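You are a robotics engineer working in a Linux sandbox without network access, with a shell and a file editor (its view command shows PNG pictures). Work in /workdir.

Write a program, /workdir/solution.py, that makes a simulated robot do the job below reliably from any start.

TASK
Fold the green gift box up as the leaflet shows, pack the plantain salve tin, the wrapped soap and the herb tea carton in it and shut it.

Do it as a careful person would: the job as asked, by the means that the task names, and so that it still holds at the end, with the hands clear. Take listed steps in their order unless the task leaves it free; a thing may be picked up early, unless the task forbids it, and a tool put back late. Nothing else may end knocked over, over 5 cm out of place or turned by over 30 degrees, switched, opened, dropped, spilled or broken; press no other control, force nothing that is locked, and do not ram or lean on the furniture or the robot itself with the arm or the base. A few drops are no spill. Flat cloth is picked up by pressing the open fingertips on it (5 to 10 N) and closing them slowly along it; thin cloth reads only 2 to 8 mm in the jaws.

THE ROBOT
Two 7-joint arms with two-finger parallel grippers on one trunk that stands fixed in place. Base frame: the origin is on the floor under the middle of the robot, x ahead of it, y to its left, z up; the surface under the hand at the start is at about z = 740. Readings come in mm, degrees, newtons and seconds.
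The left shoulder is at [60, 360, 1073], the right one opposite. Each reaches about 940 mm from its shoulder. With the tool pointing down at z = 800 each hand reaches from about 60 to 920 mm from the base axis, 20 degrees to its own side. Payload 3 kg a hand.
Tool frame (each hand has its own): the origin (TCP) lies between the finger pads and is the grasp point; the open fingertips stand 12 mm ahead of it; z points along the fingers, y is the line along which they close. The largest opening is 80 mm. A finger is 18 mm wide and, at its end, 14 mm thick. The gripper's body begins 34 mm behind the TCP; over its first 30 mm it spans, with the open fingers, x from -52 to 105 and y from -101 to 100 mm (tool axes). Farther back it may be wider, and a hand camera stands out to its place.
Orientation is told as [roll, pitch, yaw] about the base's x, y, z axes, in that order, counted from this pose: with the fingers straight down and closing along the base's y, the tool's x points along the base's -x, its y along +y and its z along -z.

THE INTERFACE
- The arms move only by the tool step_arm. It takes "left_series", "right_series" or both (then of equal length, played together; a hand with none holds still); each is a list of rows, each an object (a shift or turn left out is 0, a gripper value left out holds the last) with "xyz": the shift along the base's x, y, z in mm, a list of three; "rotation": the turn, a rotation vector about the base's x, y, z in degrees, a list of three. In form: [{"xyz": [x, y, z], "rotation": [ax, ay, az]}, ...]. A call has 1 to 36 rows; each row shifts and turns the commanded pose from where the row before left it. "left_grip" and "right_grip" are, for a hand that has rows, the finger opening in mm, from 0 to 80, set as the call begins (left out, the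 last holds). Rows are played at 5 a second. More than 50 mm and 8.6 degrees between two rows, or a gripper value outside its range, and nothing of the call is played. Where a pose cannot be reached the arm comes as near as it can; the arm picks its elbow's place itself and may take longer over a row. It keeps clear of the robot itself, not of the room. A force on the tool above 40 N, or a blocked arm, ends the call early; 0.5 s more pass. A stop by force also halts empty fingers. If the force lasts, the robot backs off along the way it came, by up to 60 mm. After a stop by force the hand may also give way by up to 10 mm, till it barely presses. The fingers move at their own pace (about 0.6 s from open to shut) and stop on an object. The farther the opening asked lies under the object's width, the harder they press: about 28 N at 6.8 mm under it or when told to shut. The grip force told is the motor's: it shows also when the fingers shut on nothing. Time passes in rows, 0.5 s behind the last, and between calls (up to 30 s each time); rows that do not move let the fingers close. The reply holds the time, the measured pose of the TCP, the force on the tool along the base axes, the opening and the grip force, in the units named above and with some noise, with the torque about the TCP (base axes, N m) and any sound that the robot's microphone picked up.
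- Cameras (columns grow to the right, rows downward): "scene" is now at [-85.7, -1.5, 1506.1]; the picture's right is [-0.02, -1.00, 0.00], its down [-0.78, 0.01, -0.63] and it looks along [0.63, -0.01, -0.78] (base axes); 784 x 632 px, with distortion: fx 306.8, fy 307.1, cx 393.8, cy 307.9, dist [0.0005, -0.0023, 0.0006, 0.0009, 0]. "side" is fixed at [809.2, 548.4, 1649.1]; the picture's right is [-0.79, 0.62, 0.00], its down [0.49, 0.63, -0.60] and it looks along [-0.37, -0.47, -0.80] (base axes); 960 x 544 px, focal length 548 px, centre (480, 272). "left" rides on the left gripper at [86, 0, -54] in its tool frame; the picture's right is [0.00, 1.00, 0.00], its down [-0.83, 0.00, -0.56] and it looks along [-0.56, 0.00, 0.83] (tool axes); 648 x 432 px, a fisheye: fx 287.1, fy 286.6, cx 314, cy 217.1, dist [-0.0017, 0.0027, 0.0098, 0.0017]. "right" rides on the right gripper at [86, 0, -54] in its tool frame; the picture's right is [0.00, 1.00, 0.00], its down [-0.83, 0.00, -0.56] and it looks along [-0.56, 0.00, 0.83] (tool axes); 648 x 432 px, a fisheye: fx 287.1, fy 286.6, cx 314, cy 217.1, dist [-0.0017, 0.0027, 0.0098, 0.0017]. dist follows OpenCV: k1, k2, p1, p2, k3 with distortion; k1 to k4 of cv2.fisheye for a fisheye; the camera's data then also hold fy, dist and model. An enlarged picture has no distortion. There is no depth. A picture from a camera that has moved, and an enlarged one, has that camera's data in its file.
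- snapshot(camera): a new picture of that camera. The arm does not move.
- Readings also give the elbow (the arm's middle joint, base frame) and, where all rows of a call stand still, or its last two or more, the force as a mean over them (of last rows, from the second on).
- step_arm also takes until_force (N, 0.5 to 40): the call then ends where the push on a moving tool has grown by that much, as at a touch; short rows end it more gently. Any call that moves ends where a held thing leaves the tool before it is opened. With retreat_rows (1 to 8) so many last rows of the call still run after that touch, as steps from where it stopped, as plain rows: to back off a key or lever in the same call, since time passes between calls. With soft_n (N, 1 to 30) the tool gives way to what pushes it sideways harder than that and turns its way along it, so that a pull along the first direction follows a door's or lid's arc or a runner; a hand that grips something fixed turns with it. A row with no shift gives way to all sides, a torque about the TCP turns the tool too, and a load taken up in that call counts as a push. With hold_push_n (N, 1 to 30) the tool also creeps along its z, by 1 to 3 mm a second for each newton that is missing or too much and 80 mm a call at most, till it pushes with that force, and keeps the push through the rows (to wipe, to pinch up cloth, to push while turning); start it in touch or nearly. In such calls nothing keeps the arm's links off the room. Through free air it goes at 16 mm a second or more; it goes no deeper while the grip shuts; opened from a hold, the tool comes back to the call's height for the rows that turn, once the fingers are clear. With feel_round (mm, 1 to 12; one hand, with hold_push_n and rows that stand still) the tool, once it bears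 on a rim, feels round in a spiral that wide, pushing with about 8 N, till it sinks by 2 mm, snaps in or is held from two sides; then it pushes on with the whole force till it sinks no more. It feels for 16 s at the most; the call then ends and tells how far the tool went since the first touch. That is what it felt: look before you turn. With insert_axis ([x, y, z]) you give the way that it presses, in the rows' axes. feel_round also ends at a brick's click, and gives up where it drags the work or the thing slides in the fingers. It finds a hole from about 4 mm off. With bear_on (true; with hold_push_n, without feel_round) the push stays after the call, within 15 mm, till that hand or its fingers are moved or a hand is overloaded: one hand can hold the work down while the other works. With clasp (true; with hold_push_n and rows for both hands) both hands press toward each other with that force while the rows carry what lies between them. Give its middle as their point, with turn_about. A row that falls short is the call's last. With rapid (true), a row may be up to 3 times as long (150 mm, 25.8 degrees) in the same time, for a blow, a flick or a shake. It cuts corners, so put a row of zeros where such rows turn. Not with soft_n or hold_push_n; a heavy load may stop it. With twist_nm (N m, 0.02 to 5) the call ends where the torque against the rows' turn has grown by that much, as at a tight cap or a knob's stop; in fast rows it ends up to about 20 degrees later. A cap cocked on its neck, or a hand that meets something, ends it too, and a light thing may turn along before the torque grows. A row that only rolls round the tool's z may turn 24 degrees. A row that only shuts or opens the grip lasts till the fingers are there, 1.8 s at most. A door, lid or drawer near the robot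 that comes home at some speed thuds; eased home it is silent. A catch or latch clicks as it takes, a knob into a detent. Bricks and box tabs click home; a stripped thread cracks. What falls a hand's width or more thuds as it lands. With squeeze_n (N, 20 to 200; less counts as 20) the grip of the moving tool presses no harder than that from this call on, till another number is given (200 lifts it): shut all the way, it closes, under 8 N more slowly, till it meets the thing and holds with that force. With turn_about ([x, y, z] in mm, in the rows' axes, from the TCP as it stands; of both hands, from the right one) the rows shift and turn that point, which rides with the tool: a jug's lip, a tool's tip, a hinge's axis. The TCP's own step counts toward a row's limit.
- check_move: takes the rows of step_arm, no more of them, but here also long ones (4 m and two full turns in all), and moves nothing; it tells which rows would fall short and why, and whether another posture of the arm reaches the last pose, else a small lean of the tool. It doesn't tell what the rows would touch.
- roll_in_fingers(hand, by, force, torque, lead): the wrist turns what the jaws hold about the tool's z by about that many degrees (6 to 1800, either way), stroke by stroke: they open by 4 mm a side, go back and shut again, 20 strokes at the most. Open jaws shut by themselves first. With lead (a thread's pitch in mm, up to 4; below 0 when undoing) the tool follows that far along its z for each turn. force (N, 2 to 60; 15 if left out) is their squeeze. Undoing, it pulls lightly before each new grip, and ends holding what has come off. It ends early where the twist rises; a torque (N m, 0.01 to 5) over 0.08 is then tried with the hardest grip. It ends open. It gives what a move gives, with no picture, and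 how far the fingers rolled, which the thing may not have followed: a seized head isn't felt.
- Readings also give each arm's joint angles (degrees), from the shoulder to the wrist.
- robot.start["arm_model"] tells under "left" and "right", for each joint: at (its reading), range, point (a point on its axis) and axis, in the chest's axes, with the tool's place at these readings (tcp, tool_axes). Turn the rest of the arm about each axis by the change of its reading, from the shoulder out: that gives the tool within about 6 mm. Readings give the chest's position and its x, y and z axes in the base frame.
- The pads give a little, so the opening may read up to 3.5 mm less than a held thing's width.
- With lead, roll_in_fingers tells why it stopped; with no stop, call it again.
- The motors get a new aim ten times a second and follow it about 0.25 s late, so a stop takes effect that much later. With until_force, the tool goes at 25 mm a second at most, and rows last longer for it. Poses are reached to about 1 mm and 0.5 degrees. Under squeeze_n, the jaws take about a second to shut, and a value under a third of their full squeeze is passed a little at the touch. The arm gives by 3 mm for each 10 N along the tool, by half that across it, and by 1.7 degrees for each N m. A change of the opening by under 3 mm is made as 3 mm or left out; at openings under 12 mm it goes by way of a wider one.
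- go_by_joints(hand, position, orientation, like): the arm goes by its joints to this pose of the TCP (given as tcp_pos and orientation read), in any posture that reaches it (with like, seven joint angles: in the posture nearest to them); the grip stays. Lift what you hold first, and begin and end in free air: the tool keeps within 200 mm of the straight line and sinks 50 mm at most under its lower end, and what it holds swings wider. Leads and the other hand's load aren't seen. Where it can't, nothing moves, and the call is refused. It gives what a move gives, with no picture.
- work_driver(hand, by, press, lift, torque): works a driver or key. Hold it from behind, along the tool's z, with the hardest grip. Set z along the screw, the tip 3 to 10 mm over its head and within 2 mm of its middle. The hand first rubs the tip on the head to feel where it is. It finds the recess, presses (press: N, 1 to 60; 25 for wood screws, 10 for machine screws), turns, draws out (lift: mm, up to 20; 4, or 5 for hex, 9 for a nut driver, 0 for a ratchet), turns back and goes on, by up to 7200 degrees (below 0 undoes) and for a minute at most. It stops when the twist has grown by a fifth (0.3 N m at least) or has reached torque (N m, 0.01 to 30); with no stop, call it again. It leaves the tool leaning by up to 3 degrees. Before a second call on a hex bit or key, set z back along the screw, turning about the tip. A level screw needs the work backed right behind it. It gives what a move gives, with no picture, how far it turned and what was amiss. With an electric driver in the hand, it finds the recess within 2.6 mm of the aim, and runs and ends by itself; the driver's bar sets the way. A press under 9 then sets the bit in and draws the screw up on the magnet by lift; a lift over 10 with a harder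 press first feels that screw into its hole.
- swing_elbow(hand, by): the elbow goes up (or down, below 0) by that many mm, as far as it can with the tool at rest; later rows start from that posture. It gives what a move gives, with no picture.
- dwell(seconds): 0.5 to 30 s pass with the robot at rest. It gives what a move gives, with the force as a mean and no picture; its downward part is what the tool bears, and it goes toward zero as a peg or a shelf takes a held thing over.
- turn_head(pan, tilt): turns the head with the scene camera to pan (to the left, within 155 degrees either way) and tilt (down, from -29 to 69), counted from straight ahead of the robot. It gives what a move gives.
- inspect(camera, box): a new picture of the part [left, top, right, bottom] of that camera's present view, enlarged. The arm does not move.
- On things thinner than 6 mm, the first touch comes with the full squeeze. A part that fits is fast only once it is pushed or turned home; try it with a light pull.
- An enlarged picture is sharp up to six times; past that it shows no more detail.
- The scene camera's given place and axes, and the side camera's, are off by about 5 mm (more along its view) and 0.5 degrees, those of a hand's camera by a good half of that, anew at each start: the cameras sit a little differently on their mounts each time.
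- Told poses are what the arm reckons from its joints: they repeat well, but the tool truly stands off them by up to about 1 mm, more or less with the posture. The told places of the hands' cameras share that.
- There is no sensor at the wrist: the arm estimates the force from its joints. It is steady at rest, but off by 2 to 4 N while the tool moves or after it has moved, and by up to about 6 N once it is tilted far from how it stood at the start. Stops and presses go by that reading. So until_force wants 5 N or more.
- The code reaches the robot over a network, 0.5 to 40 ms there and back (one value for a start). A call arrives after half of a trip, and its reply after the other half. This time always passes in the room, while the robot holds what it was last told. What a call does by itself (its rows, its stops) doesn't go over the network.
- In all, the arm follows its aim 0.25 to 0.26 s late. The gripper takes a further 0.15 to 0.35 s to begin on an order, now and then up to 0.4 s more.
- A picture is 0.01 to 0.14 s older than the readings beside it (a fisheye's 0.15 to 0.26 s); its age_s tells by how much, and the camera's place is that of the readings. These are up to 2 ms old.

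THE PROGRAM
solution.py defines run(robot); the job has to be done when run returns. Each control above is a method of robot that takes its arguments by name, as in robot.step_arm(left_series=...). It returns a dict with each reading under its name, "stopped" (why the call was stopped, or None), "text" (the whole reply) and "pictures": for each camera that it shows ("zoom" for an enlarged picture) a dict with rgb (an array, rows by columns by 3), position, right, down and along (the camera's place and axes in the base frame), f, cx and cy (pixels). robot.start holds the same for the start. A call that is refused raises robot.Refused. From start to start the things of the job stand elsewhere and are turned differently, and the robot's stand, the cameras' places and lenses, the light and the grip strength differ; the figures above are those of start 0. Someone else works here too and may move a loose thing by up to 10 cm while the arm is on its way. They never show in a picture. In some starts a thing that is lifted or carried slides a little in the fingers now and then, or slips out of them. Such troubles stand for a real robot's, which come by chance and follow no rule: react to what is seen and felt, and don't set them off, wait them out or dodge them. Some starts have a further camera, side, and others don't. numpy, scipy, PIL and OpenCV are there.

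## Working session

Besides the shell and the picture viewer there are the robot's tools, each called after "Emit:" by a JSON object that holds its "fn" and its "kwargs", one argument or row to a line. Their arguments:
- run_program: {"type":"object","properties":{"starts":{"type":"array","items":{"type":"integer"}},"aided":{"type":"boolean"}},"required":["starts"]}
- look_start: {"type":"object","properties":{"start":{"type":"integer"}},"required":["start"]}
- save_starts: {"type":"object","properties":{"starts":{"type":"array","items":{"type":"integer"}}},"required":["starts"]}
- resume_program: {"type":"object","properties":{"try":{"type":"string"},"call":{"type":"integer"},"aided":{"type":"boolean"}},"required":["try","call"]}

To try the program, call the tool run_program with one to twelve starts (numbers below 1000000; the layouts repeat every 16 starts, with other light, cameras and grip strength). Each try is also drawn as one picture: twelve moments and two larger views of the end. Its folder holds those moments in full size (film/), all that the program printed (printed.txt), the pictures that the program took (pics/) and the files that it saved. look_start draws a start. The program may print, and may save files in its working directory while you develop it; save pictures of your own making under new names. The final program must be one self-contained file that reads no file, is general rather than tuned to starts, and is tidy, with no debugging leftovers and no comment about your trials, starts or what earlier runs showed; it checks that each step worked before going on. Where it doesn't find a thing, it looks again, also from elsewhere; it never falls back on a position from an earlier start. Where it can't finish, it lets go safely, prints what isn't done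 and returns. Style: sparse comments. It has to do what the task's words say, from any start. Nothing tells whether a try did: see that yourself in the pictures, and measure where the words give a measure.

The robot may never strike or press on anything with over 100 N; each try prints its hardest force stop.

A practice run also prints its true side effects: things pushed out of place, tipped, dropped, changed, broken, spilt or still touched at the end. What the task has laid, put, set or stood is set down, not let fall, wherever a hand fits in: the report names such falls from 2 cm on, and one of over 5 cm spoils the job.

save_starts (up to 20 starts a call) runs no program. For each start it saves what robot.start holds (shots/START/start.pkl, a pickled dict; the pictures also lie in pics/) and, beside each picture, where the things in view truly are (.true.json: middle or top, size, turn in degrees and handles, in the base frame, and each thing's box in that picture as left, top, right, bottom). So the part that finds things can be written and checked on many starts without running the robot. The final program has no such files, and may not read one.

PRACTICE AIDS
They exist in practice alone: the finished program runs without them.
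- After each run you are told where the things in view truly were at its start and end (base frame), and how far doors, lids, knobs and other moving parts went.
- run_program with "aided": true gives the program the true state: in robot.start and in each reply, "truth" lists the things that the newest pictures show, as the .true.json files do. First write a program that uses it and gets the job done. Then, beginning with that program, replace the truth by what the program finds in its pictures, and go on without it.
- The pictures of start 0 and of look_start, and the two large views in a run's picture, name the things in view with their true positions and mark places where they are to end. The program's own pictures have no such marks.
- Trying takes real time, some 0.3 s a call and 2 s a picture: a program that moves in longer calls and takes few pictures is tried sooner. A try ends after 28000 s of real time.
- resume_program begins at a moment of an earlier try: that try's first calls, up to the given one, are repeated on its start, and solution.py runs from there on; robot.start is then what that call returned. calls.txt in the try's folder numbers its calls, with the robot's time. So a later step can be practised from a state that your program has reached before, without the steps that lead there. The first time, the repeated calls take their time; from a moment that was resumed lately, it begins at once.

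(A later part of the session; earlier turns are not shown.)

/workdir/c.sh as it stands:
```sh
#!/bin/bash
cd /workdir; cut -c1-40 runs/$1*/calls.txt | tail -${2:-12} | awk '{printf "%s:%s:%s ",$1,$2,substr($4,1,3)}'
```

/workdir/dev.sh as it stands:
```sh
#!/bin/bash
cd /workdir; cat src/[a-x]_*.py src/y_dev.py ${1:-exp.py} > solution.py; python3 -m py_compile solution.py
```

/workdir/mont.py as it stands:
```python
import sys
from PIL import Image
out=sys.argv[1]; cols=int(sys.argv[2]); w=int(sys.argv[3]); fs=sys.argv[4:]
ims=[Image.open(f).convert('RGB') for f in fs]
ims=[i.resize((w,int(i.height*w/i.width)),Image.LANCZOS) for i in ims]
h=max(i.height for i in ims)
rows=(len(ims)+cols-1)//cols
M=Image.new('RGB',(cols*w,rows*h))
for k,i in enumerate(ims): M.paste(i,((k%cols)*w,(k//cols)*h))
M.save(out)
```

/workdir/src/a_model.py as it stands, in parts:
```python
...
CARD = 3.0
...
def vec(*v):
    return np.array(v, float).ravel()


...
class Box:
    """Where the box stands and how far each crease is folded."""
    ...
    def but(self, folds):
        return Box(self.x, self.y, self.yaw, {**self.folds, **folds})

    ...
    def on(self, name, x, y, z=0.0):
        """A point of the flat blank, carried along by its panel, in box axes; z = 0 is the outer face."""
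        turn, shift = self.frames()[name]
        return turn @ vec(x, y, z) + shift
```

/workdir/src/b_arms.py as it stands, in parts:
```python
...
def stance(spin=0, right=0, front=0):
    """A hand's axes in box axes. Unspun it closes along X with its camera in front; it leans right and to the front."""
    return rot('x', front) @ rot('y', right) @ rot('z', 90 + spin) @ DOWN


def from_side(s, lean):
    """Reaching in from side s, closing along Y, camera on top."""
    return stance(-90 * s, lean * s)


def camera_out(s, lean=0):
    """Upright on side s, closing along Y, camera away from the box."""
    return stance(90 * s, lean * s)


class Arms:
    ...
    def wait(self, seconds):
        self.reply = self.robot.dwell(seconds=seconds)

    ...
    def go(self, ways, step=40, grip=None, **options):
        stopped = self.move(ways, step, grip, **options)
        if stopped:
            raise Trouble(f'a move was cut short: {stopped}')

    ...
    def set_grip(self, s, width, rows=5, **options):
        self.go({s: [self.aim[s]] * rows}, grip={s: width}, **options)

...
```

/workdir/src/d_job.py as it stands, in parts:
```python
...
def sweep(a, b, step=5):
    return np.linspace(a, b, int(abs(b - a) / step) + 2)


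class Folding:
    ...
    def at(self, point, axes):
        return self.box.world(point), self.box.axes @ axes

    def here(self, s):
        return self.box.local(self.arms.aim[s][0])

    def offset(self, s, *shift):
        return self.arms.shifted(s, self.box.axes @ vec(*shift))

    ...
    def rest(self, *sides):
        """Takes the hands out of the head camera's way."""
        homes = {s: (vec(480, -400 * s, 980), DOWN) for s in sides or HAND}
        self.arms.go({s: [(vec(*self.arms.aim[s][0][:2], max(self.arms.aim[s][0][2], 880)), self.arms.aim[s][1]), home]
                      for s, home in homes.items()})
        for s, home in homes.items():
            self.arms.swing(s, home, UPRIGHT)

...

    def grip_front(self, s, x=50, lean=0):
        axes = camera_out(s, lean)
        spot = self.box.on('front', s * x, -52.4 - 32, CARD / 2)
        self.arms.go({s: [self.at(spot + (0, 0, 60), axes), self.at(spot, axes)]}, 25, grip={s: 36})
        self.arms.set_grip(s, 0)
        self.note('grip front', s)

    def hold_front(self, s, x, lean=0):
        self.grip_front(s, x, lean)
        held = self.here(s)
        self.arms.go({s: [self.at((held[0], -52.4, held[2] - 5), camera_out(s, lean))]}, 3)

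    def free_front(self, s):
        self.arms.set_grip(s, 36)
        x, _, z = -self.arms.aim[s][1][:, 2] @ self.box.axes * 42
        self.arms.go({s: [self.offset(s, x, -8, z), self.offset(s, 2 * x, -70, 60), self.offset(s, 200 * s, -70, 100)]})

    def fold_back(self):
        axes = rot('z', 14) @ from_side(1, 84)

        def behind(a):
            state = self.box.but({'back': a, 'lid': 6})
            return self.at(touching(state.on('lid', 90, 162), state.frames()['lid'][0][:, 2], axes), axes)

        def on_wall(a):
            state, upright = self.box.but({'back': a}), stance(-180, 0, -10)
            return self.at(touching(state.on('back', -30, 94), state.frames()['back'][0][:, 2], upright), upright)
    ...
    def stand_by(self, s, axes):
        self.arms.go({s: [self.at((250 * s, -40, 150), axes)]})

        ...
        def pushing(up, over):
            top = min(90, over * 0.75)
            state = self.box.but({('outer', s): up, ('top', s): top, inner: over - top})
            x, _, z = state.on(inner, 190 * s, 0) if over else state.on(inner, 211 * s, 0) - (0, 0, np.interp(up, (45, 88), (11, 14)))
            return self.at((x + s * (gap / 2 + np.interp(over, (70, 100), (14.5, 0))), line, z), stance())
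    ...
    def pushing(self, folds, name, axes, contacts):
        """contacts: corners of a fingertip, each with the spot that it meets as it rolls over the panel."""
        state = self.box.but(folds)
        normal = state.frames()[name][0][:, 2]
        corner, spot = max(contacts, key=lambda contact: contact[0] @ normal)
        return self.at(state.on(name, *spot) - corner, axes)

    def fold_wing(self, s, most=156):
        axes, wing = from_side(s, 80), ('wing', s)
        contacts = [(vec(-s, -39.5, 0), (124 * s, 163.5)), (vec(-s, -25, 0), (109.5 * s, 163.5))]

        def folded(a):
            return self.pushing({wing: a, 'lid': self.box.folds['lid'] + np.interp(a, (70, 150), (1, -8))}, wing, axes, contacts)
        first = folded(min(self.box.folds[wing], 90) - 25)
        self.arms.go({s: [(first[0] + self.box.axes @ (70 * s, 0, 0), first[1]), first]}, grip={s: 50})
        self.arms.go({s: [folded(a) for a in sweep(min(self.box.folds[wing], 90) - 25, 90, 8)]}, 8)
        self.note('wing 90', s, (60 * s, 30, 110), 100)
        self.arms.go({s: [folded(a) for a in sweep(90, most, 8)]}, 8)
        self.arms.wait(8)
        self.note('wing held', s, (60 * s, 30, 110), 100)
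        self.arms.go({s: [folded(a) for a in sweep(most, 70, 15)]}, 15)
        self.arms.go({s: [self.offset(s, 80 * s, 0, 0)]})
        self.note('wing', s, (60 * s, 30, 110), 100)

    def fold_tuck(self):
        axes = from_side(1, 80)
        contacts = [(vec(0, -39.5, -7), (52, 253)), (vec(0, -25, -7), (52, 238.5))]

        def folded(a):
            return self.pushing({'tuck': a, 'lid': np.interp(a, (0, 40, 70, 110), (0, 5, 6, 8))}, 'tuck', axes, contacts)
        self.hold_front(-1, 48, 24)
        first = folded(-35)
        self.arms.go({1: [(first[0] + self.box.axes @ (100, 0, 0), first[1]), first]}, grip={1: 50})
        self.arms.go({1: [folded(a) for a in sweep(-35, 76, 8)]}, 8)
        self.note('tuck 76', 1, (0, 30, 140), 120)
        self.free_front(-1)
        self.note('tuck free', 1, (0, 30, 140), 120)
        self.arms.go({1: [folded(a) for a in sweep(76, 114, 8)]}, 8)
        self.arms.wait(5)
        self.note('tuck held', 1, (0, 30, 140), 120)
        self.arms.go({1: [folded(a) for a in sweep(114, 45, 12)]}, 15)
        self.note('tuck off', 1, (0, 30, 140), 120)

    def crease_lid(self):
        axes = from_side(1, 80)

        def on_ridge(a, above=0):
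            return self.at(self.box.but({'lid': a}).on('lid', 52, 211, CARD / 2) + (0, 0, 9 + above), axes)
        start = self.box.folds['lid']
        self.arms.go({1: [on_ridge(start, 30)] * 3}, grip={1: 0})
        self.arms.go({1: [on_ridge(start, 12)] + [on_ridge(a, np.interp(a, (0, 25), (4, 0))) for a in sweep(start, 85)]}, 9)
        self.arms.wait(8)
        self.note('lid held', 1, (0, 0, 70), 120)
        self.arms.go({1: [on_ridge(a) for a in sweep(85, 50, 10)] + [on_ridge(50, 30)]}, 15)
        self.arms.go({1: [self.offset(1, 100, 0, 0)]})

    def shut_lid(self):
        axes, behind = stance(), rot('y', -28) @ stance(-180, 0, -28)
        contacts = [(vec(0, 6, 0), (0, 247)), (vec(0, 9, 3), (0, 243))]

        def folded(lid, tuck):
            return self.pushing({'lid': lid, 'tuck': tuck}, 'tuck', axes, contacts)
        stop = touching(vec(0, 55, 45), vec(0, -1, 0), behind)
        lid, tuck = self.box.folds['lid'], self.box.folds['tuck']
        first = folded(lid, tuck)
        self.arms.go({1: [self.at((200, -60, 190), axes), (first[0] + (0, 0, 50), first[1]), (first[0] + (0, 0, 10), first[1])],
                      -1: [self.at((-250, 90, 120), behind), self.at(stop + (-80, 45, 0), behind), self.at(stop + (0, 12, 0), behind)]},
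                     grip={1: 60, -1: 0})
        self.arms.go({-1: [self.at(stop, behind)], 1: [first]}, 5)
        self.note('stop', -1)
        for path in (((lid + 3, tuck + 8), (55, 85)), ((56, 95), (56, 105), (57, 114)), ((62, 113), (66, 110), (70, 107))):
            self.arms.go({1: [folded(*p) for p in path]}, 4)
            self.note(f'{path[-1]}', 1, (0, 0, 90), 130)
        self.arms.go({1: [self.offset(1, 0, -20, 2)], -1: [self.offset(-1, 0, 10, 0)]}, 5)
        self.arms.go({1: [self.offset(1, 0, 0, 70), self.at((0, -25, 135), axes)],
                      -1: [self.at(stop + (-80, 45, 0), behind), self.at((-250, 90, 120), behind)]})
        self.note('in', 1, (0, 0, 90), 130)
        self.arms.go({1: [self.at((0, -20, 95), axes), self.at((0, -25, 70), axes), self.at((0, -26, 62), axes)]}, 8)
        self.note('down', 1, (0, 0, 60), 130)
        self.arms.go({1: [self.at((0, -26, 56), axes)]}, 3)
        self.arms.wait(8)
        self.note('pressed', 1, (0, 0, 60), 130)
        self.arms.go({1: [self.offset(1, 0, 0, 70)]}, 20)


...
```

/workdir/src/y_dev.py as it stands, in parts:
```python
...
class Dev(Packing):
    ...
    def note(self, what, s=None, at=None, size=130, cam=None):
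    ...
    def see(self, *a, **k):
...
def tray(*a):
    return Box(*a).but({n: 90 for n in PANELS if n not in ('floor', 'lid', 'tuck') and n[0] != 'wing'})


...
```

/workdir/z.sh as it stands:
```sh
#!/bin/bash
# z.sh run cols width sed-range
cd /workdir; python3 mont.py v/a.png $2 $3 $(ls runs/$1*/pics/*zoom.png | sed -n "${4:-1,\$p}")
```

```bash
cd /workdir && python3 - <<'E'
p='src/d_job.py'; t=open(p).read()
a=t.index("    def grip_front("); b=t.index("    def fold_back(")
t=t[:a]+'''    def grip_front(self, s, x=50, lean=0):
        """Comes in low and from the front, clear of the lid."""
        axes = camera_out(s, lean)
        spot = self.box.on('front', s * x, -52.4 - 32, CARD / 2)
        over = vec(spot[0], spot[1] - 29, 66)
        self.arms.go({s: [self.at(over + (0, -45, 50), axes), self.at(over + (0, -30, 4), axes), self.at(over, axes),
                          self.at(over - (0, 0, 25), axes)]}, 30, grip={s: 80})
        self.arms.go({s: [self.at(spot + (0, -10, 0), axes), self.at(spot, axes)]})
        self.arms.set_grip(s, 0, 6)
        self.note('grip front', s)

    def hold_front(self, s, x, lean=0):
        self.grip_front(s, x, lean)
        self.press_front(s, lean)

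    def press_front(self, s, lean=0):
        held = self.here(s)
        self.arms.go({s: [self.at((held[0], -52.4, held[2] - 5), camera_out(s, lean))]}, 3)

    def free_front(self, s):
        self.arms.set_grip(s, 80)
        up = 66 - self.here(s)[2]
        self.arms.go({s: [self.offset(s, 0, -29, 8), self.offset(s, 0, -29, up), self.offset(s, 0, -65, up + 4),
                          self.offset(s, 30 * s, -70, up + 50), self.offset(s, 200 * s, -50, up + 80)]})

'''+t[b:]
t=t.replace("        self.hold_front(-1, 48, 24)\n","""        self.arms.set_grip(-1, 30)
        self.arms.go({-1: [self.at((-48, -52.4, 34), camera_out(-1, 24))]})
        self.arms.set_grip(-1, 0)
        self.press_front(-1, 24)
""")
t=t.replace("""        self.note('tuck off', 1, (0, 30, 140), 120)
""","""        self.note('tuck off', 1, (0, 30, 140), 120)
        self.arms.go({1: [self.offset(1, 120, 0, 10)]})
""")
t=t.replace("self.arms.go({1: [on_ridge(start, 30)] * 3}, grip={1: 0})","self.arms.go({1: [self.at((200, 40, 210), axes), on_ridge(start, 40)]}, grip={1: 0})")
t=t.replace("most=156","most=152")
open(p,'w').write(t)
E
cat > exp.py <<'E'

START=tray(557.9,-11.0,-93.1)
def main(j,A):
    for s in (1,-1):
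        j.stand_by(-s,camera_out(-s)); j.stand_by(s,from_side(s,80))
        if s>0:
            j.grip_front(-s,10); held=j.here(-s); j.box=Box(585,0,-90,j.box.folds)
            A.go({-s:[j.at(held,camera_out(-s)),j.at(held-(0,0,5),camera_out(-s))]},5)
        else: j.hold_front(-s,10)
        j.fold_wing(s)
        if s>0: j.fold_tuck()
        else: j.free_front(-s)
        j.rest(); j.see()
    j.crease_lid(); j.rest(1); j.see()
    j.shut_lid()
    j.rest(); A.wait(10); j.see()
E
./dev.sh; python3 dry.py
```

```text
time 209.09999999999997
```

Emit:
{"fn": "resume_program", "kwargs": {
  "try": "043_start15",
  "call": 336,
  "aided": true
}}

```text
start 15: the program ran to its end; ended at 754 s after 93 calls; force stops 0; side effects: none; picture: runs/044_start15/film.png
truly, at the start (base frame, mm): green gift box middle [611.0, -10.0, 741.0], turned -89.0 degrees; plantain salve tin middle [721.0, 208.0, 749.0], turned -94.0 degrees; green gift box inside top [615.0, -10.0, 743.0], turned -89.0 degrees; wrapped soap middle [591.0, 286.0, 749.0], turned 25.0 degrees; herb tea carton middle [736.0, -393.0, 749.0], turned -177.0 degrees; green gift box right front ear middle [534.0, -125.0, 741.0], turned to -0.0 degrees (shut 90.0, open 0.0); green gift box right wall top middle [614.0, -164.0, 741.0], turned to 0.0 degrees (shut 90.0, open 0.0); green gift box right outer wall middle [613.0, -132.0, 741.0], turned to -0.0 degrees (shut 90.0, open 0.0); green gift box right inner wall middle [615.0, -195.0, 741.0], turned to 0.0 degrees (shut 90.0, open 0.0); green gift box front wall middle [530.0, -12.0, 741.0], turned to -0.0 degrees (shut 90.0, open 0.0); green gift box left inner wall middle [607.0, 175.0, 741.0], turned to 0.0 degrees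 (shut 90.0, open 0.0); green gift box left front ear middle [529.0, 101.0, 741.0], turned to -0.0 degrees (shut 90.0, open 0.0); green gift box right back ear middle [693.0, -122.0, 741.0], turned to 0.0 degrees (shut 90.0, open 0.0); green gift box left wall top middle [608.0, 143.0, 741.0], turned to 0.0 degrees (shut 90.0, open 0.0); green gift box left outer wall middle [608.0, 112.0, 741.0], turned to -0.0 degrees (shut 90.0, open 0.0); green gift box back wall middle [692.0, -9.0, 741.0], turned to -0.0 degrees (shut 90.0, open 0.0)
truly, at the end (base frame, mm): green gift box middle [678.0, 108.0, 742.0], turned -70.0 degrees; plantain salve tin middle [664.0, 101.0, 752.0], turned -74.0 degrees; green gift box inside top [682.0, 109.0, 743.0], turned -70.0 degrees; wrapped soap middle [652.0, 157.0, 752.0], turned 21.0 degrees; herb tea carton middle [690.0, 48.0, 753.0], turned -159.0 degrees; green gift box left lid wing middle [654.0, 208.0, 831.0], turned to -11.5 degrees (shut 90.0, open 0.0); green gift box left wall top middle [647.0, 192.0, 798.0], turned to 95.0 degrees (shut 90.0, open 0.0); green gift box left outer wall middle [646.0, 196.0, 770.0], turned to 89.6 degrees (shut 90.0, open 0.0); green gift box left inner wall middle [648.0, 189.0, 770.0], turned to 85.1 degrees (shut 90.0, open 0.0); green gift box tuck flap middle [625.0, 88.0, 859.0], turned to 30.9 degrees (shut 90.0, open 0.0); green gift box lid middle [687.0, 111.0, 828.0], turned to 53.8 degrees (shut 90.0, open 0.0); green gift box front wall middle [629.0, 90.0, 770.0], turned to 90.7 degrees (shut 90.0, open 0.0); green gift box back wall middle [727.0, 126.0, 770.0], turned to 91.1 degrees (shut 90.0, open 0.0)
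truly, parts that move: green gift box right front ear turns from 90 (shut) to 0 (open) degrees: -0 at the start, -0 to 89.5 on the way, 89.5 at the end; green gift box right wall top turns from 90 (shut) to 0 (open) degrees: 0 at the start, 0 to 90.2 on the way, 90.1 at the end; green gift box right outer wall turns from 90 (shut) to 0 (open) degrees: -0 at the start, -0 to 89.5 on the way, 89.5 at the end; green gift box right inner wall turns from 90 (shut) to 0 (open) degrees: 0 at the start, 0 to 89.2 on the way, 89.2 at the end; green gift box front wall turns from 90 (shut) to 0 (open) degrees: -0 at the start, -0 to 90.7 on the way, 90.7 at the end; green gift box left inner wall turns from 90 (shut) to 0 (open) degrees: 0 at the start, 0 to 89.6 on the way, 85.1 at the end; green gift box left front ear turns from 90 (shut) to 0 (open) degrees: -0 at the start, -0 to 89.5 on the way, 89.5 at the end; green gift box right back ear turns from 90 (shut) to 0 (open) degrees: 0 at the start, 0 to 89.5 on the way, 89.5 at the end
 back=91 box[ 9. -8.  1.] yaw8.0 tilt0
[614] tuck held: r p[ 51.5  38.6 156. ] e[-0.5 -0.6  3.1] F[-2.6 -2.1  8.7] g50.3 tuck=56 lid=38 box[ 9. -7.  9.] yaw8.0 tilt9
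[616] tuck off: r p[ 52.1  52.3 194.6] e[ 0.1  0.8 -0.2] F[-5.   0.6 -3.7] g50.0 tuck=40 lid=20 box[ 9. -3.  1.] yaw10.0 tilt0
  see Box(581.6,-8.5,-80.3) front~89 back~90 lid~20 tuck=40 feL=89 beL=90 outerL=90 topL=90 innerL=90 feR=89 beR=90 wingR=89 outerR=90 topR=90 innerR=89 res 0.6
[644] grip front: r p[ 10.4 -53.   33.7] e[ 0.4 -0.3  0.2] F[-0.4 -1.7  2.1] g0.0 q[ 23  33  11 120 -13  28 -56]
[650] wing 90: l p[-84.4  34.7  96.6] e[ 0.1 -0.3  0.1] F[-0.5  0.8  0.7] g49.6 wingL=-13 topL=95 feL=89 innerL=85 tuck=45 lid=71 box[-13.3 115.3   2. ] yaw17.3 tilt0
[661] wing held: l p[-59.1  52.5 108.7] e[ 0.4 -0.1  0.1] F[ 2.5  0.8 -1.3] g49.6 tuck=47 lid=70 box[-11. 117.   2.] yaw16.3 tilt0
[664] wing: l p[-177.9   36.6   95.9] e[0.9 0.2 0.6] F[2.8 0.3 2.2] g49.6 tuck=40 lid=72 box[-93.3 104.6   2. ] yaw6.3 tilt0
  see Box(660.2,101.5,-68.3) front=90 back=91 lid=43 tuck=40 feL=89 beL=90 outerL=90 topL=95 innerL=85 feR~89 beR~90 wingR~89 outerR~90 topR~90 innerR~89 res 0.7
[693] lid held: r p[ 52.2 -49.7  74.5] e[0.2 0.3 0. ] F[-3.3  2.3  3.3] g0.0 feR=89 lid=85 box[-0.1  0.9  2. ] yaw0.3 tilt0
  see Box(661.4,102.1,-67.6) front=90 back=91 lid=52 tuck=40 feL=89 beL=90 wingL=-11 outerL=90 topL=95 innerL=85 feR~89 beR~90 wingR~89 outerR~90 topR~90 innerR~89 res 0.7
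[711] stop: l p[-0.8 61.5 45.4] e[-0.8 -0.   0.4] F[ 0.   0.3 -0.1] g0.0 q[   0   56   14   77   28   63 -172]
[713] (55, 85): r p[ -1.2 -64.1  87. ] e[-1.2 -0.8 -1.1] F[ 0.8 -6.   3.8] g59.6 tuck=54 lid=69 box[-0.2  1.8  2. ] yaw-0.4 tilt0
[715] (57, 114): r p[ -1.2 -52.1  77.3] e[-1.2 -2.2 -0.3] F[  0.5 -12.5   3.4] g59.6 tuck=40 lid=79 box[-1.3  4.4  2. ] yaw-0.4 tilt0
[717] (70, 107): r p[ -0.8 -55.2  62.9] e[-0.8  1.2  6.5] F[ 0.8 -4.8 15.5] g59.6 tuck=29 lid=87 box[-0.8  3.1  2. ] yaw-0.4 tilt0
[721] in: r p[ -0.4 -25.1 133.3] e[-0.4 -0.1 -1.7] F[ 0.2 -1.2  0.1] g59.6 tuck=32 lid=53 wingL=-11 box[-0.8  3.1  2. ] yaw-0.4 tilt0
[724] down: r p[ -0.4 -25.2  63.8] e[-0.4  0.8  1.8] F[-1.8  1.2  7.8] g59.6 lid=87 box[ 1.6 19.4  2. ] yaw-2.4 tilt1
[734] pressed: r p[ -0.3 -24.6  62.6] e[-0.3  1.4  6.6] F[-0.2 -2.8 14.4] g59.6 tuck=22 box[ 1.6 19.4  1. ] yaw-2.4 tilt0
  see Box(678.1,107.9,-69.7) front=91 back=91 lid=54 tuck=31 feL=90 beL=90 wingL=-12 outerL=90 topL=95 innerL=85 feR~89 beR~90 wingR~89 outerR~90 topR~90 innerR~89 res 0.5
```

```bash
cd /workdir && head -7 runs/044*/printed.txt | cut -c1-200; ./c.sh 044 94 | cut -c1-480; ./z.sh 044 3 500 '4,6p'
```

```text
[566] grip front: l p[-10.2 -51.7  33.3] e[-0.2  0.7 -0.2] F[1.2 0.7 0.4] g3.0 q[ 18  34  19 120 -22  29 -39]
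[574] wing 90: r p[ 85.6  52.  113.6] e[1.1 0.9 0.1] F[ 0.1  1.8 -3. ] g49.6 front=91 wingR=92 topR=90 beR=90 innerL=90 topL=90 outerL=90 outerR=90 innerR=89 back=90 box[1. 1. 2.] yaw0.0 tilt0
[585] wing held: r p[ 59.6  70.9 114.5] e[0.2 0.1 0.4] F[-1.8 -1.  -1.3] g50.0 wingR=150 lid=-4 back=89 box[1. 2. 1.] yaw0.0 tilt0
[588] wing: r p[178.3  52.1 112.3] e[-0.5  0.1  0.4] F[-5.8  1.9 -0.8] g50.0 wingR=89 beL=89 lid=-1 box[1. 2. 1.] yaw0.0 tilt0
[600] tuck 76: r p[ 53.6  41.7 177.5] e[1.6 2.4 3.9] F[-0.8  5.3  8.8] g48.8 tuck=68 lid=8 box[1. 1. 2.] yaw0.0 tilt0
[607] tuck free: r p[ 51.7  39.3 175. ] e[-0.3 -0.1  1.4] F[-2.9  0.2  3.4] g50.0 tuck=71 back=91 box[ 9. -8.  1.] yaw8.0 tilt0
[614] tuck held: r p[ 51.5  38.6 156. ] e[-0.5 -0.6  3.1] F[-2.6 -2.1  8.7] g50.3 tuck=56 lid=38 box[ 9. -7.  9.] yaw8.0 tilt9
336:551.5:ste 337:554.9:ste 338:559.2:ste 339:562.5:ste 340:563.4:ste 341:566.0:ste 342:567.9:ste 343:570.0:ste 344:573.7:ste 345:573.7:sna 346:573.8:ins 347:576.1:ste 348:584.6:dwe 349:584.6:ins 350:586.5:ste 351:587.5:ste 352:587.5:ins 353:589.8:ste 354:591.3:ste 355:593.2:ste 356:594.1:ste 357:595.9:ste 358:600.2:ste 359:600.2:ins 360:603.8:ste 361:607.2:ste 362:607.2:ins 363:608.9:ste 364:614.4:dwe 365:614.4:ins 366:616.4:ste 367:616.4:ins 368:617.7:ste 369:622.3:ste 370:
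```

View /workdir/v/a.png

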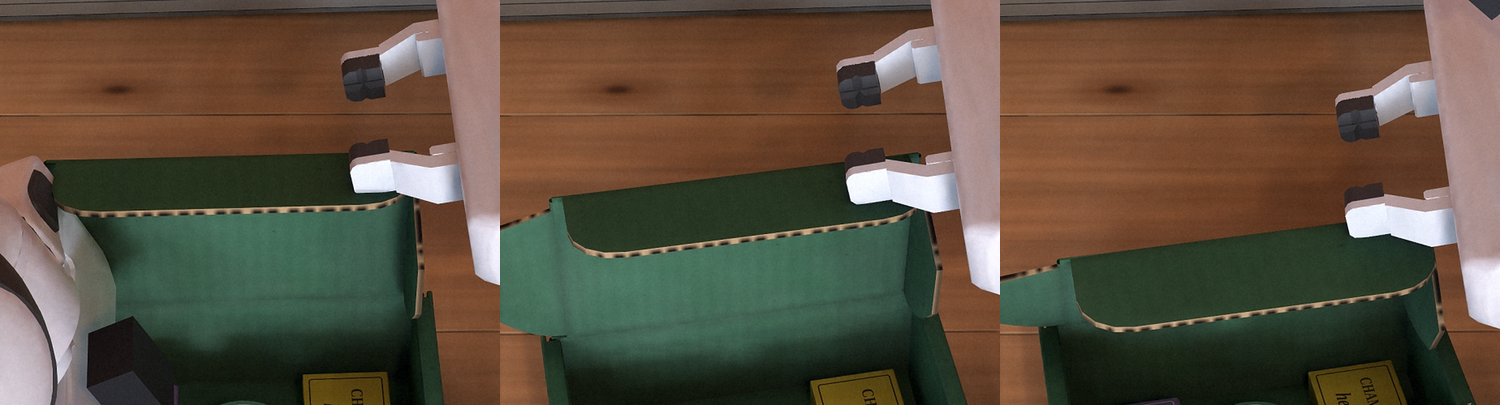

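```bash
cd /workdir; python3 - <<'E'
p='src/d_job.py'; t=open(p).read()
a=t.index("    def fold_tuck("); b=t.index("    def shut_lid(")
t=t[:a]+'''    def start_tuck(self):
        axes = from_side(1, 80)

        def folded(a):
            return self.pushing({'tuck': a, 'lid': np.interp(a, (0, 40), (0, 8))}, 'tuck', axes, [(vec(0, -39.5, -7), (52, 251))])
        self.arms.set_grip(-1, 30)
        self.arms.go({-1: [self.at((-50, -52.4, 36), camera_out(-1, 27))]})
        self.arms.set_grip(-1, 0)
        self.press_front(-1, 27)
        first = folded(-35)
        self.arms.go({1: [(first[0] + self.box.axes @ (100, 0, 0), first[1]), first]}, grip={1: 50})
        self.arms.go({1: [folded(a) for a in sweep(-35, 90, 8)]}, 8)
        self.arms.wait(7)
        self.note('tuck 90', 1, (0, 30, 140), 120)
        self.arms.go({1: [folded(a) for a in sweep(90, 25, 12)]}, 15)
        self.arms.go({1: [self.offset(1, 120, 0, 10)]})
        self.free_front(-1)

    def on_tuck(self, lid, tuck, v):
        """Both fingertips on the tuck flap, v from its crease when it lies level."""
        contacts = [(vec(0, -6, 0), (0, 217 + v)), (vec(0, 6, 0), (0, 205 + v)), (vec(0, 9, 3), (0, 201 + v))]
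        return self.pushing({'lid': lid, 'tuck': tuck}, 'tuck', stance(), contacts)

    def fold_tuck(self):
        lid, tuck = self.box.folds['lid'], self.box.folds['tuck']

        def folded(a):
            return self.on_tuck(lid + np.interp(a, (tuck, tuck + 15, 90, 115), (0, 7, 7, 4)), a, 36)
        first = folded(tuck)
        self.arms.go({1: [self.at((200, -40, 240), stance()), (first[0] + (0, 0, 40), first[1]), (first[0] + (0, 0, 8), first[1])]}, grip={1: 60})
        self.arms.go({1: [folded(a) for a in sweep(tuck, 90)]}, 6)
        self.note('tuck 90', 1, (0, 30, 140), 120)
        self.arms.go({1: [folded(a) for a in sweep(90, 122)]}, 6)
        self.arms.wait(7)
        self.note('tuck held', 1, (0, 30, 140), 120)
        self.arms.go({1: [self.on_tuck(lid + 3, a, 36) for a in sweep(115, 45, 12)]}, 15)
        self.note('tuck off', 1, (0, 30, 140), 120)

    def crease_lid(self):
        def on_ridge(a, above=0):
            ahead = np.interp(a, (0, 30, 70), (-8, -1, 2))
            return self.at(self.box.but({'lid': a}).on('lid', 0, 211, CARD / 2) + (0, ahead, np.interp(a, (0, 25), (7, 1)) + above), stance())
        start = self.box.folds['lid']
        self.arms.go({1: [on_ridge(start, 35), on_ridge(start, 10)]})
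        self.arms.go({1: [on_ridge(a) for a in sweep(start, 45)]}, 9)
        self.note('lid 45', 1, (0, 0, 70), 120)
        self.arms.go({1: [on_ridge(a) for a in sweep(45, 85)]}, 9)
        self.arms.wait(8)
        self.note('lid held', 1, (0, 0, 70), 120)
        self.arms.go({1: [on_ridge(a) for a in sweep(85, 50, 10)] + [on_ridge(50, 30)]}, 15)

'''+t[b:]
t=t.replace('''        contacts = [(vec(0, 6, 0), (0, 247)), (vec(0, 9, 3), (0, 243))]

        def folded(lid, tuck):
            return self.pushing({'lid': lid, 'tuck': tuck}, 'tuck', axes, contacts)
''','''
        def folded(lid, tuck):
            return self.on_tuck(lid, tuck, 42)
''')
open(p,'w').write(t)
E
cat > exp.py <<'E'

START=tray(586,0,-90).but({('wing',1):89})
def main(j,A):
    j.start_tuck(); j.rest(); j.see()
    s=-1
    j.stand_by(-s,camera_out(-s)); j.stand_by(s,from_side(s,80))
    j.hold_front(-s,10)
    j.fold_wing(s)
    j.free_front(-s)
    j.rest(); j.see()
    j.fold_tuck(); j.see()
    j.crease_lid(); j.rest(1); j.see()
    j.shut_lid()
    j.rest(); A.wait(10); j.see()
E
./dev.sh; python3 dry.py
```

```text
time 194.5
```

Emit:
{"fn": "resume_program", "kwargs": {
  "try": "044_start15",
  "call": 351,
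  "aided": true
}}

```text
start 15: the program ran to its end; ended at 773 s after 86 calls; force stops 0; side effects: none; picture: runs/045_start15/film.png
truly, at the start (base frame, mm): green gift box middle [611.0, -10.0, 741.0], turned -89.0 degrees; plantain salve tin middle [721.0, 208.0, 749.0], turned -94.0 degrees; green gift box inside top [615.0, -10.0, 743.0], turned -89.0 degrees; wrapped soap middle [591.0, 286.0, 749.0], turned 25.0 degrees; herb tea carton middle [736.0, -393.0, 749.0], turned -177.0 degrees; green gift box right front ear middle [534.0, -125.0, 741.0], turned to -0.0 degrees (shut 90.0, open 0.0); green gift box right wall top middle [614.0, -164.0, 741.0], turned to 0.0 degrees (shut 90.0, open 0.0); green gift box right outer wall middle [613.0, -132.0, 741.0], turned to -0.0 degrees (shut 90.0, open 0.0); green gift box right inner wall middle [615.0, -195.0, 741.0], turned to 0.0 degrees (shut 90.0, open 0.0); green gift box front wall middle [530.0, -12.0, 741.0], turned to -0.0 degrees (shut 90.0, open 0.0); green gift box left inner wall middle [607.0, 175.0, 741.0], turned to 0.0 degrees (shut 90.0, open 0.0); green gift box left front ear middle [529.0, 101.0, 741.0], turned to -0.0 degrees (shut 90.0, open 0.0); green gift box right back ear middle [693.0, -122.0, 741.0], turned to 0.0 degrees (shut 90.0, open 0.0); green gift box left wall top middle [608.0, 143.0, 741.0], turned to 0.0 degrees (shut 90.0, open 0.0); green gift box left outer wall middle [608.0, 112.0, 741.0], turned to -0.0 degrees (shut 90.0, open 0.0); green gift box back wall middle [692.0, -9.0, 741.0], turned to -0.0 degrees (shut 90.0, open 0.0)
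truly, at the end (base frame, mm): green gift box middle [673.0, 1.0, 741.0], turned -89.0 degrees; plantain salve tin middle [682.0, 0.0, 752.0], turned -94.0 degrees; green gift box inside top [677.0, 1.0, 743.0], turned -89.0 degrees; wrapped soap middle [664.0, 55.0, 752.0], turned 1.0 degrees; herb tea carton middle [680.0, -52.0, 752.0], turned -176.0 degrees; green gift box left lid wing middle [685.0, 84.0, 838.0], turned to 89.4 degrees (shut 90.0, open 0.0); green gift box right lid wing middle [687.0, -81.0, 838.0], turned to 88.8 degrees (shut 90.0, open 0.0); green gift box left wall top middle [671.0, 92.0, 799.0], turned to 89.7 degrees (shut 90.0, open 0.0); green gift box right wall top middle [674.0, -89.0, 799.0], turned to 90.1 degrees (shut 90.0, open 0.0); green gift box left outer wall middle [671.0, 95.0, 770.0], turned to 89.5 degrees (shut 90.0, open 0.0); green gift box right outer wall middle [674.0, -92.0, 770.0], turned to 89.5 degrees (shut 90.0, open 0.0); green gift box left inner wall middle [671.0, 88.0, 771.0], turned to 89.6 degrees (shut 90.0, open 0.0); green gift box right inner wall middle [674.0, -85.0, 771.0], turned to 89.2 degrees (shut 90.0, open 0.0); green gift box left back ear middle [701.0, 92.0, 769.0], turned to 89.4 degrees (shut 90.0, open 0.0)
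truly, parts that move: green gift box right front ear turns from 90 (shut) to 0 (open) degrees: -0 at the start, -0 to 89.5 on the way, 89.4 at the end; green gift box right wall top turns from 90 (shut) to 0 (open) degrees: 0 at the start, 0 to 90.2 on the way, 90.1 at the end; green gift box right outer wall turns from 90 (shut) to 0 (open) degrees: -0 at the start, -0 to 89.5 on the way, 89.5 at the end; green gift box right inner wall turns from 90 (shut) to 0 (open) degrees: 0 at the start, 0 to 89.2 on the way, 89.2 at the end; green gift box front wall turns from 90 (shut) to 0 (open) degrees: -0 at the start, -0 to 90.6 on the way, 90.1 at the end; green gift box left inner wall turns from 90 (shut) to 0 (open) degrees: 0 at the start, 0 to 89.6 on the way, 89.6 at the end; green gift box left front ear turns from 90 (shut) to 0 (open) degrees: -0 at the start, -0 to 89.5 on the way, 89.4 at the end; green gift box right back ear turns from 90 (shut) to 0 (open) degrees: 0 at the start, 0 to 0 on the way, 0 at the end
rR=90 back=90 tuck=43 box[-1.2  0.6  2. ] yaw0.3 tilt0
[660] wing held: l p[-59.3  69.5 113.8] e[ 0.1  0.3 -0.1] F[ 0.4 -0.7 -1.1] g50.3 wingL=151 lid=-4 back=89 box[-1.3  1.6  1. ] yaw0.3 tilt0
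[664] wing: l p[-178.4   50.8  110.5] e[ 0.4  0.3 -0.7] F[ 2.7  0.5 -0.1] g50.0 wingL=90 lid=-1 box[-1.3  1.6  1. ] yaw0.3 tilt0
  see Box(585.7,-0.4,-90.3) front~90 back~90 lid~-2 tuck=43 feL=89 beL=89 wingL=90 outerL=90 topL=90 innerL=90 feR=89 beR~90 wingR=89 outerR=90 topR=90 innerR=89 res 0.8
[684] tuck 90: r p[ -0.    8.6 160.7] e[-0.   0.2  1.8] F[ 0.6 -1.3  4.9] g59.9 tuck=86 lid=5 back=90 box[-0.4  0.3  1. ] yaw0.3 tilt0
[693] tuck held: r p[  0.2  17.4 145.8] e[ 0.2 -0.5  1.1] F[ 1.3 -1.5  4.8] g59.9 tuck=125 lid=3 box[-0.4  0.3  1. ] yaw0.3 tilt0
[695] tuck off: r p[  0.1  28.6 190.6] e[0.1 0.2 0. ] F[ 0.3 -1.2 -2. ] g59.9 tuck=74 lid=2 box[-0.4  0.3  1. ] yaw0.3 tilt0
  see Box(585.8,-0.4,-90.4) front=90 back=90 tuck=74 feL~89 beL=89 wingL=90 outerL~89 topL=90 innerL=90 feR~89 beR~90 wingR=89 outerR=90 topR=90 innerR=89 res 0.7
[699] lid 45: r p[ -0.6 -20.9 132.6] e[-0.6 -1.2  1.5] F[-0.3  0.1  4.7] g59.9 tuck=85 lid=41 feL=90 box[-0.5  9.2  1. ] yaw0.4 tilt0
[710] lid held: r p[ -0.2 -47.4  68.5] e[-0.2 -0.5  0.4] F[-0.6 -0.4  3. ] g59.9 tuck=95 lid=35 feR=89 box[-1.7 31.2  1. ] yaw0.4 tilt0
  see Box(617.0,1.0,-90.1) front~90 back~91 lid~21 tuck=74 feL=90 beL=90 wingL=89 outerL=90 topL=90 innerL=90 feR~89 beR~90 wingR=89 outerR=90 topR=90 innerR=89 res 0.6
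[728] stop: l p[-0.1 62.4 45.2] e[-0.1  0.9  0.2] F[ 2.  -1.7  1.8] g0.0 q[   9   68   22   58   14   76 -172]
[733] (55, 85): r p[ -0.1 -62.5  87.5] e[-0.1  1.2 -0.2] F[0.2 0.6 2.1] g59.9 tuck=82 lid=25 box[-0.  1.  1.] yaw0.1 tilt0
[735] (57, 114): r p[ -0.1 -49.6  78.8] e[-0.1  0.5  1.5] F[ 1.5 -4.5  5.7] g59.9 lid=23 tuck=123 box[-0.  1.  1.] yaw0.1 tilt0
[736] (70, 107): r p[ -0.4 -55.7  58.5] e[-0.4  0.8  2.5] F[-0.1 -1.1  6.5] g59.9 tuck=134 box[-0. -0.  1.] yaw0.1 tilt0
[740] in: r p[  0.8 -24.9 133.9] e[ 0.8  0.1 -1.1] F[-0.3 -2.  -1.4] g59.9 tuck=80 lid=15 box[1. 9. 1.] yaw0.1 tilt0
[743] down: r p[ -0.4 -25.6  62. ] e[-0.4  0.4  0. ] F[-0.7 -1.5  3. ] g59.9 tuck=102 lid=39 box[-0.1 54.   1. ] yaw1.1 tilt0
[753] pressed: r p[  0.1 -25.1  56.1] e[0.1 0.9 0.1] F[-0.5 -2.1  2.4] g59.9 tuck=108 box[-0.1 56.   1. ] yaw1.1 tilt0
  see Box(672.6,1.4,-89.1) front~90 back~90 lid~22 tuck~74 feL=89 beL=89 wingL=89 outerL=90 topL=90 innerL=90 feR~89 beR~90 wingR=89 outerR=90 topR=90 innerR=89 res 0.5
```

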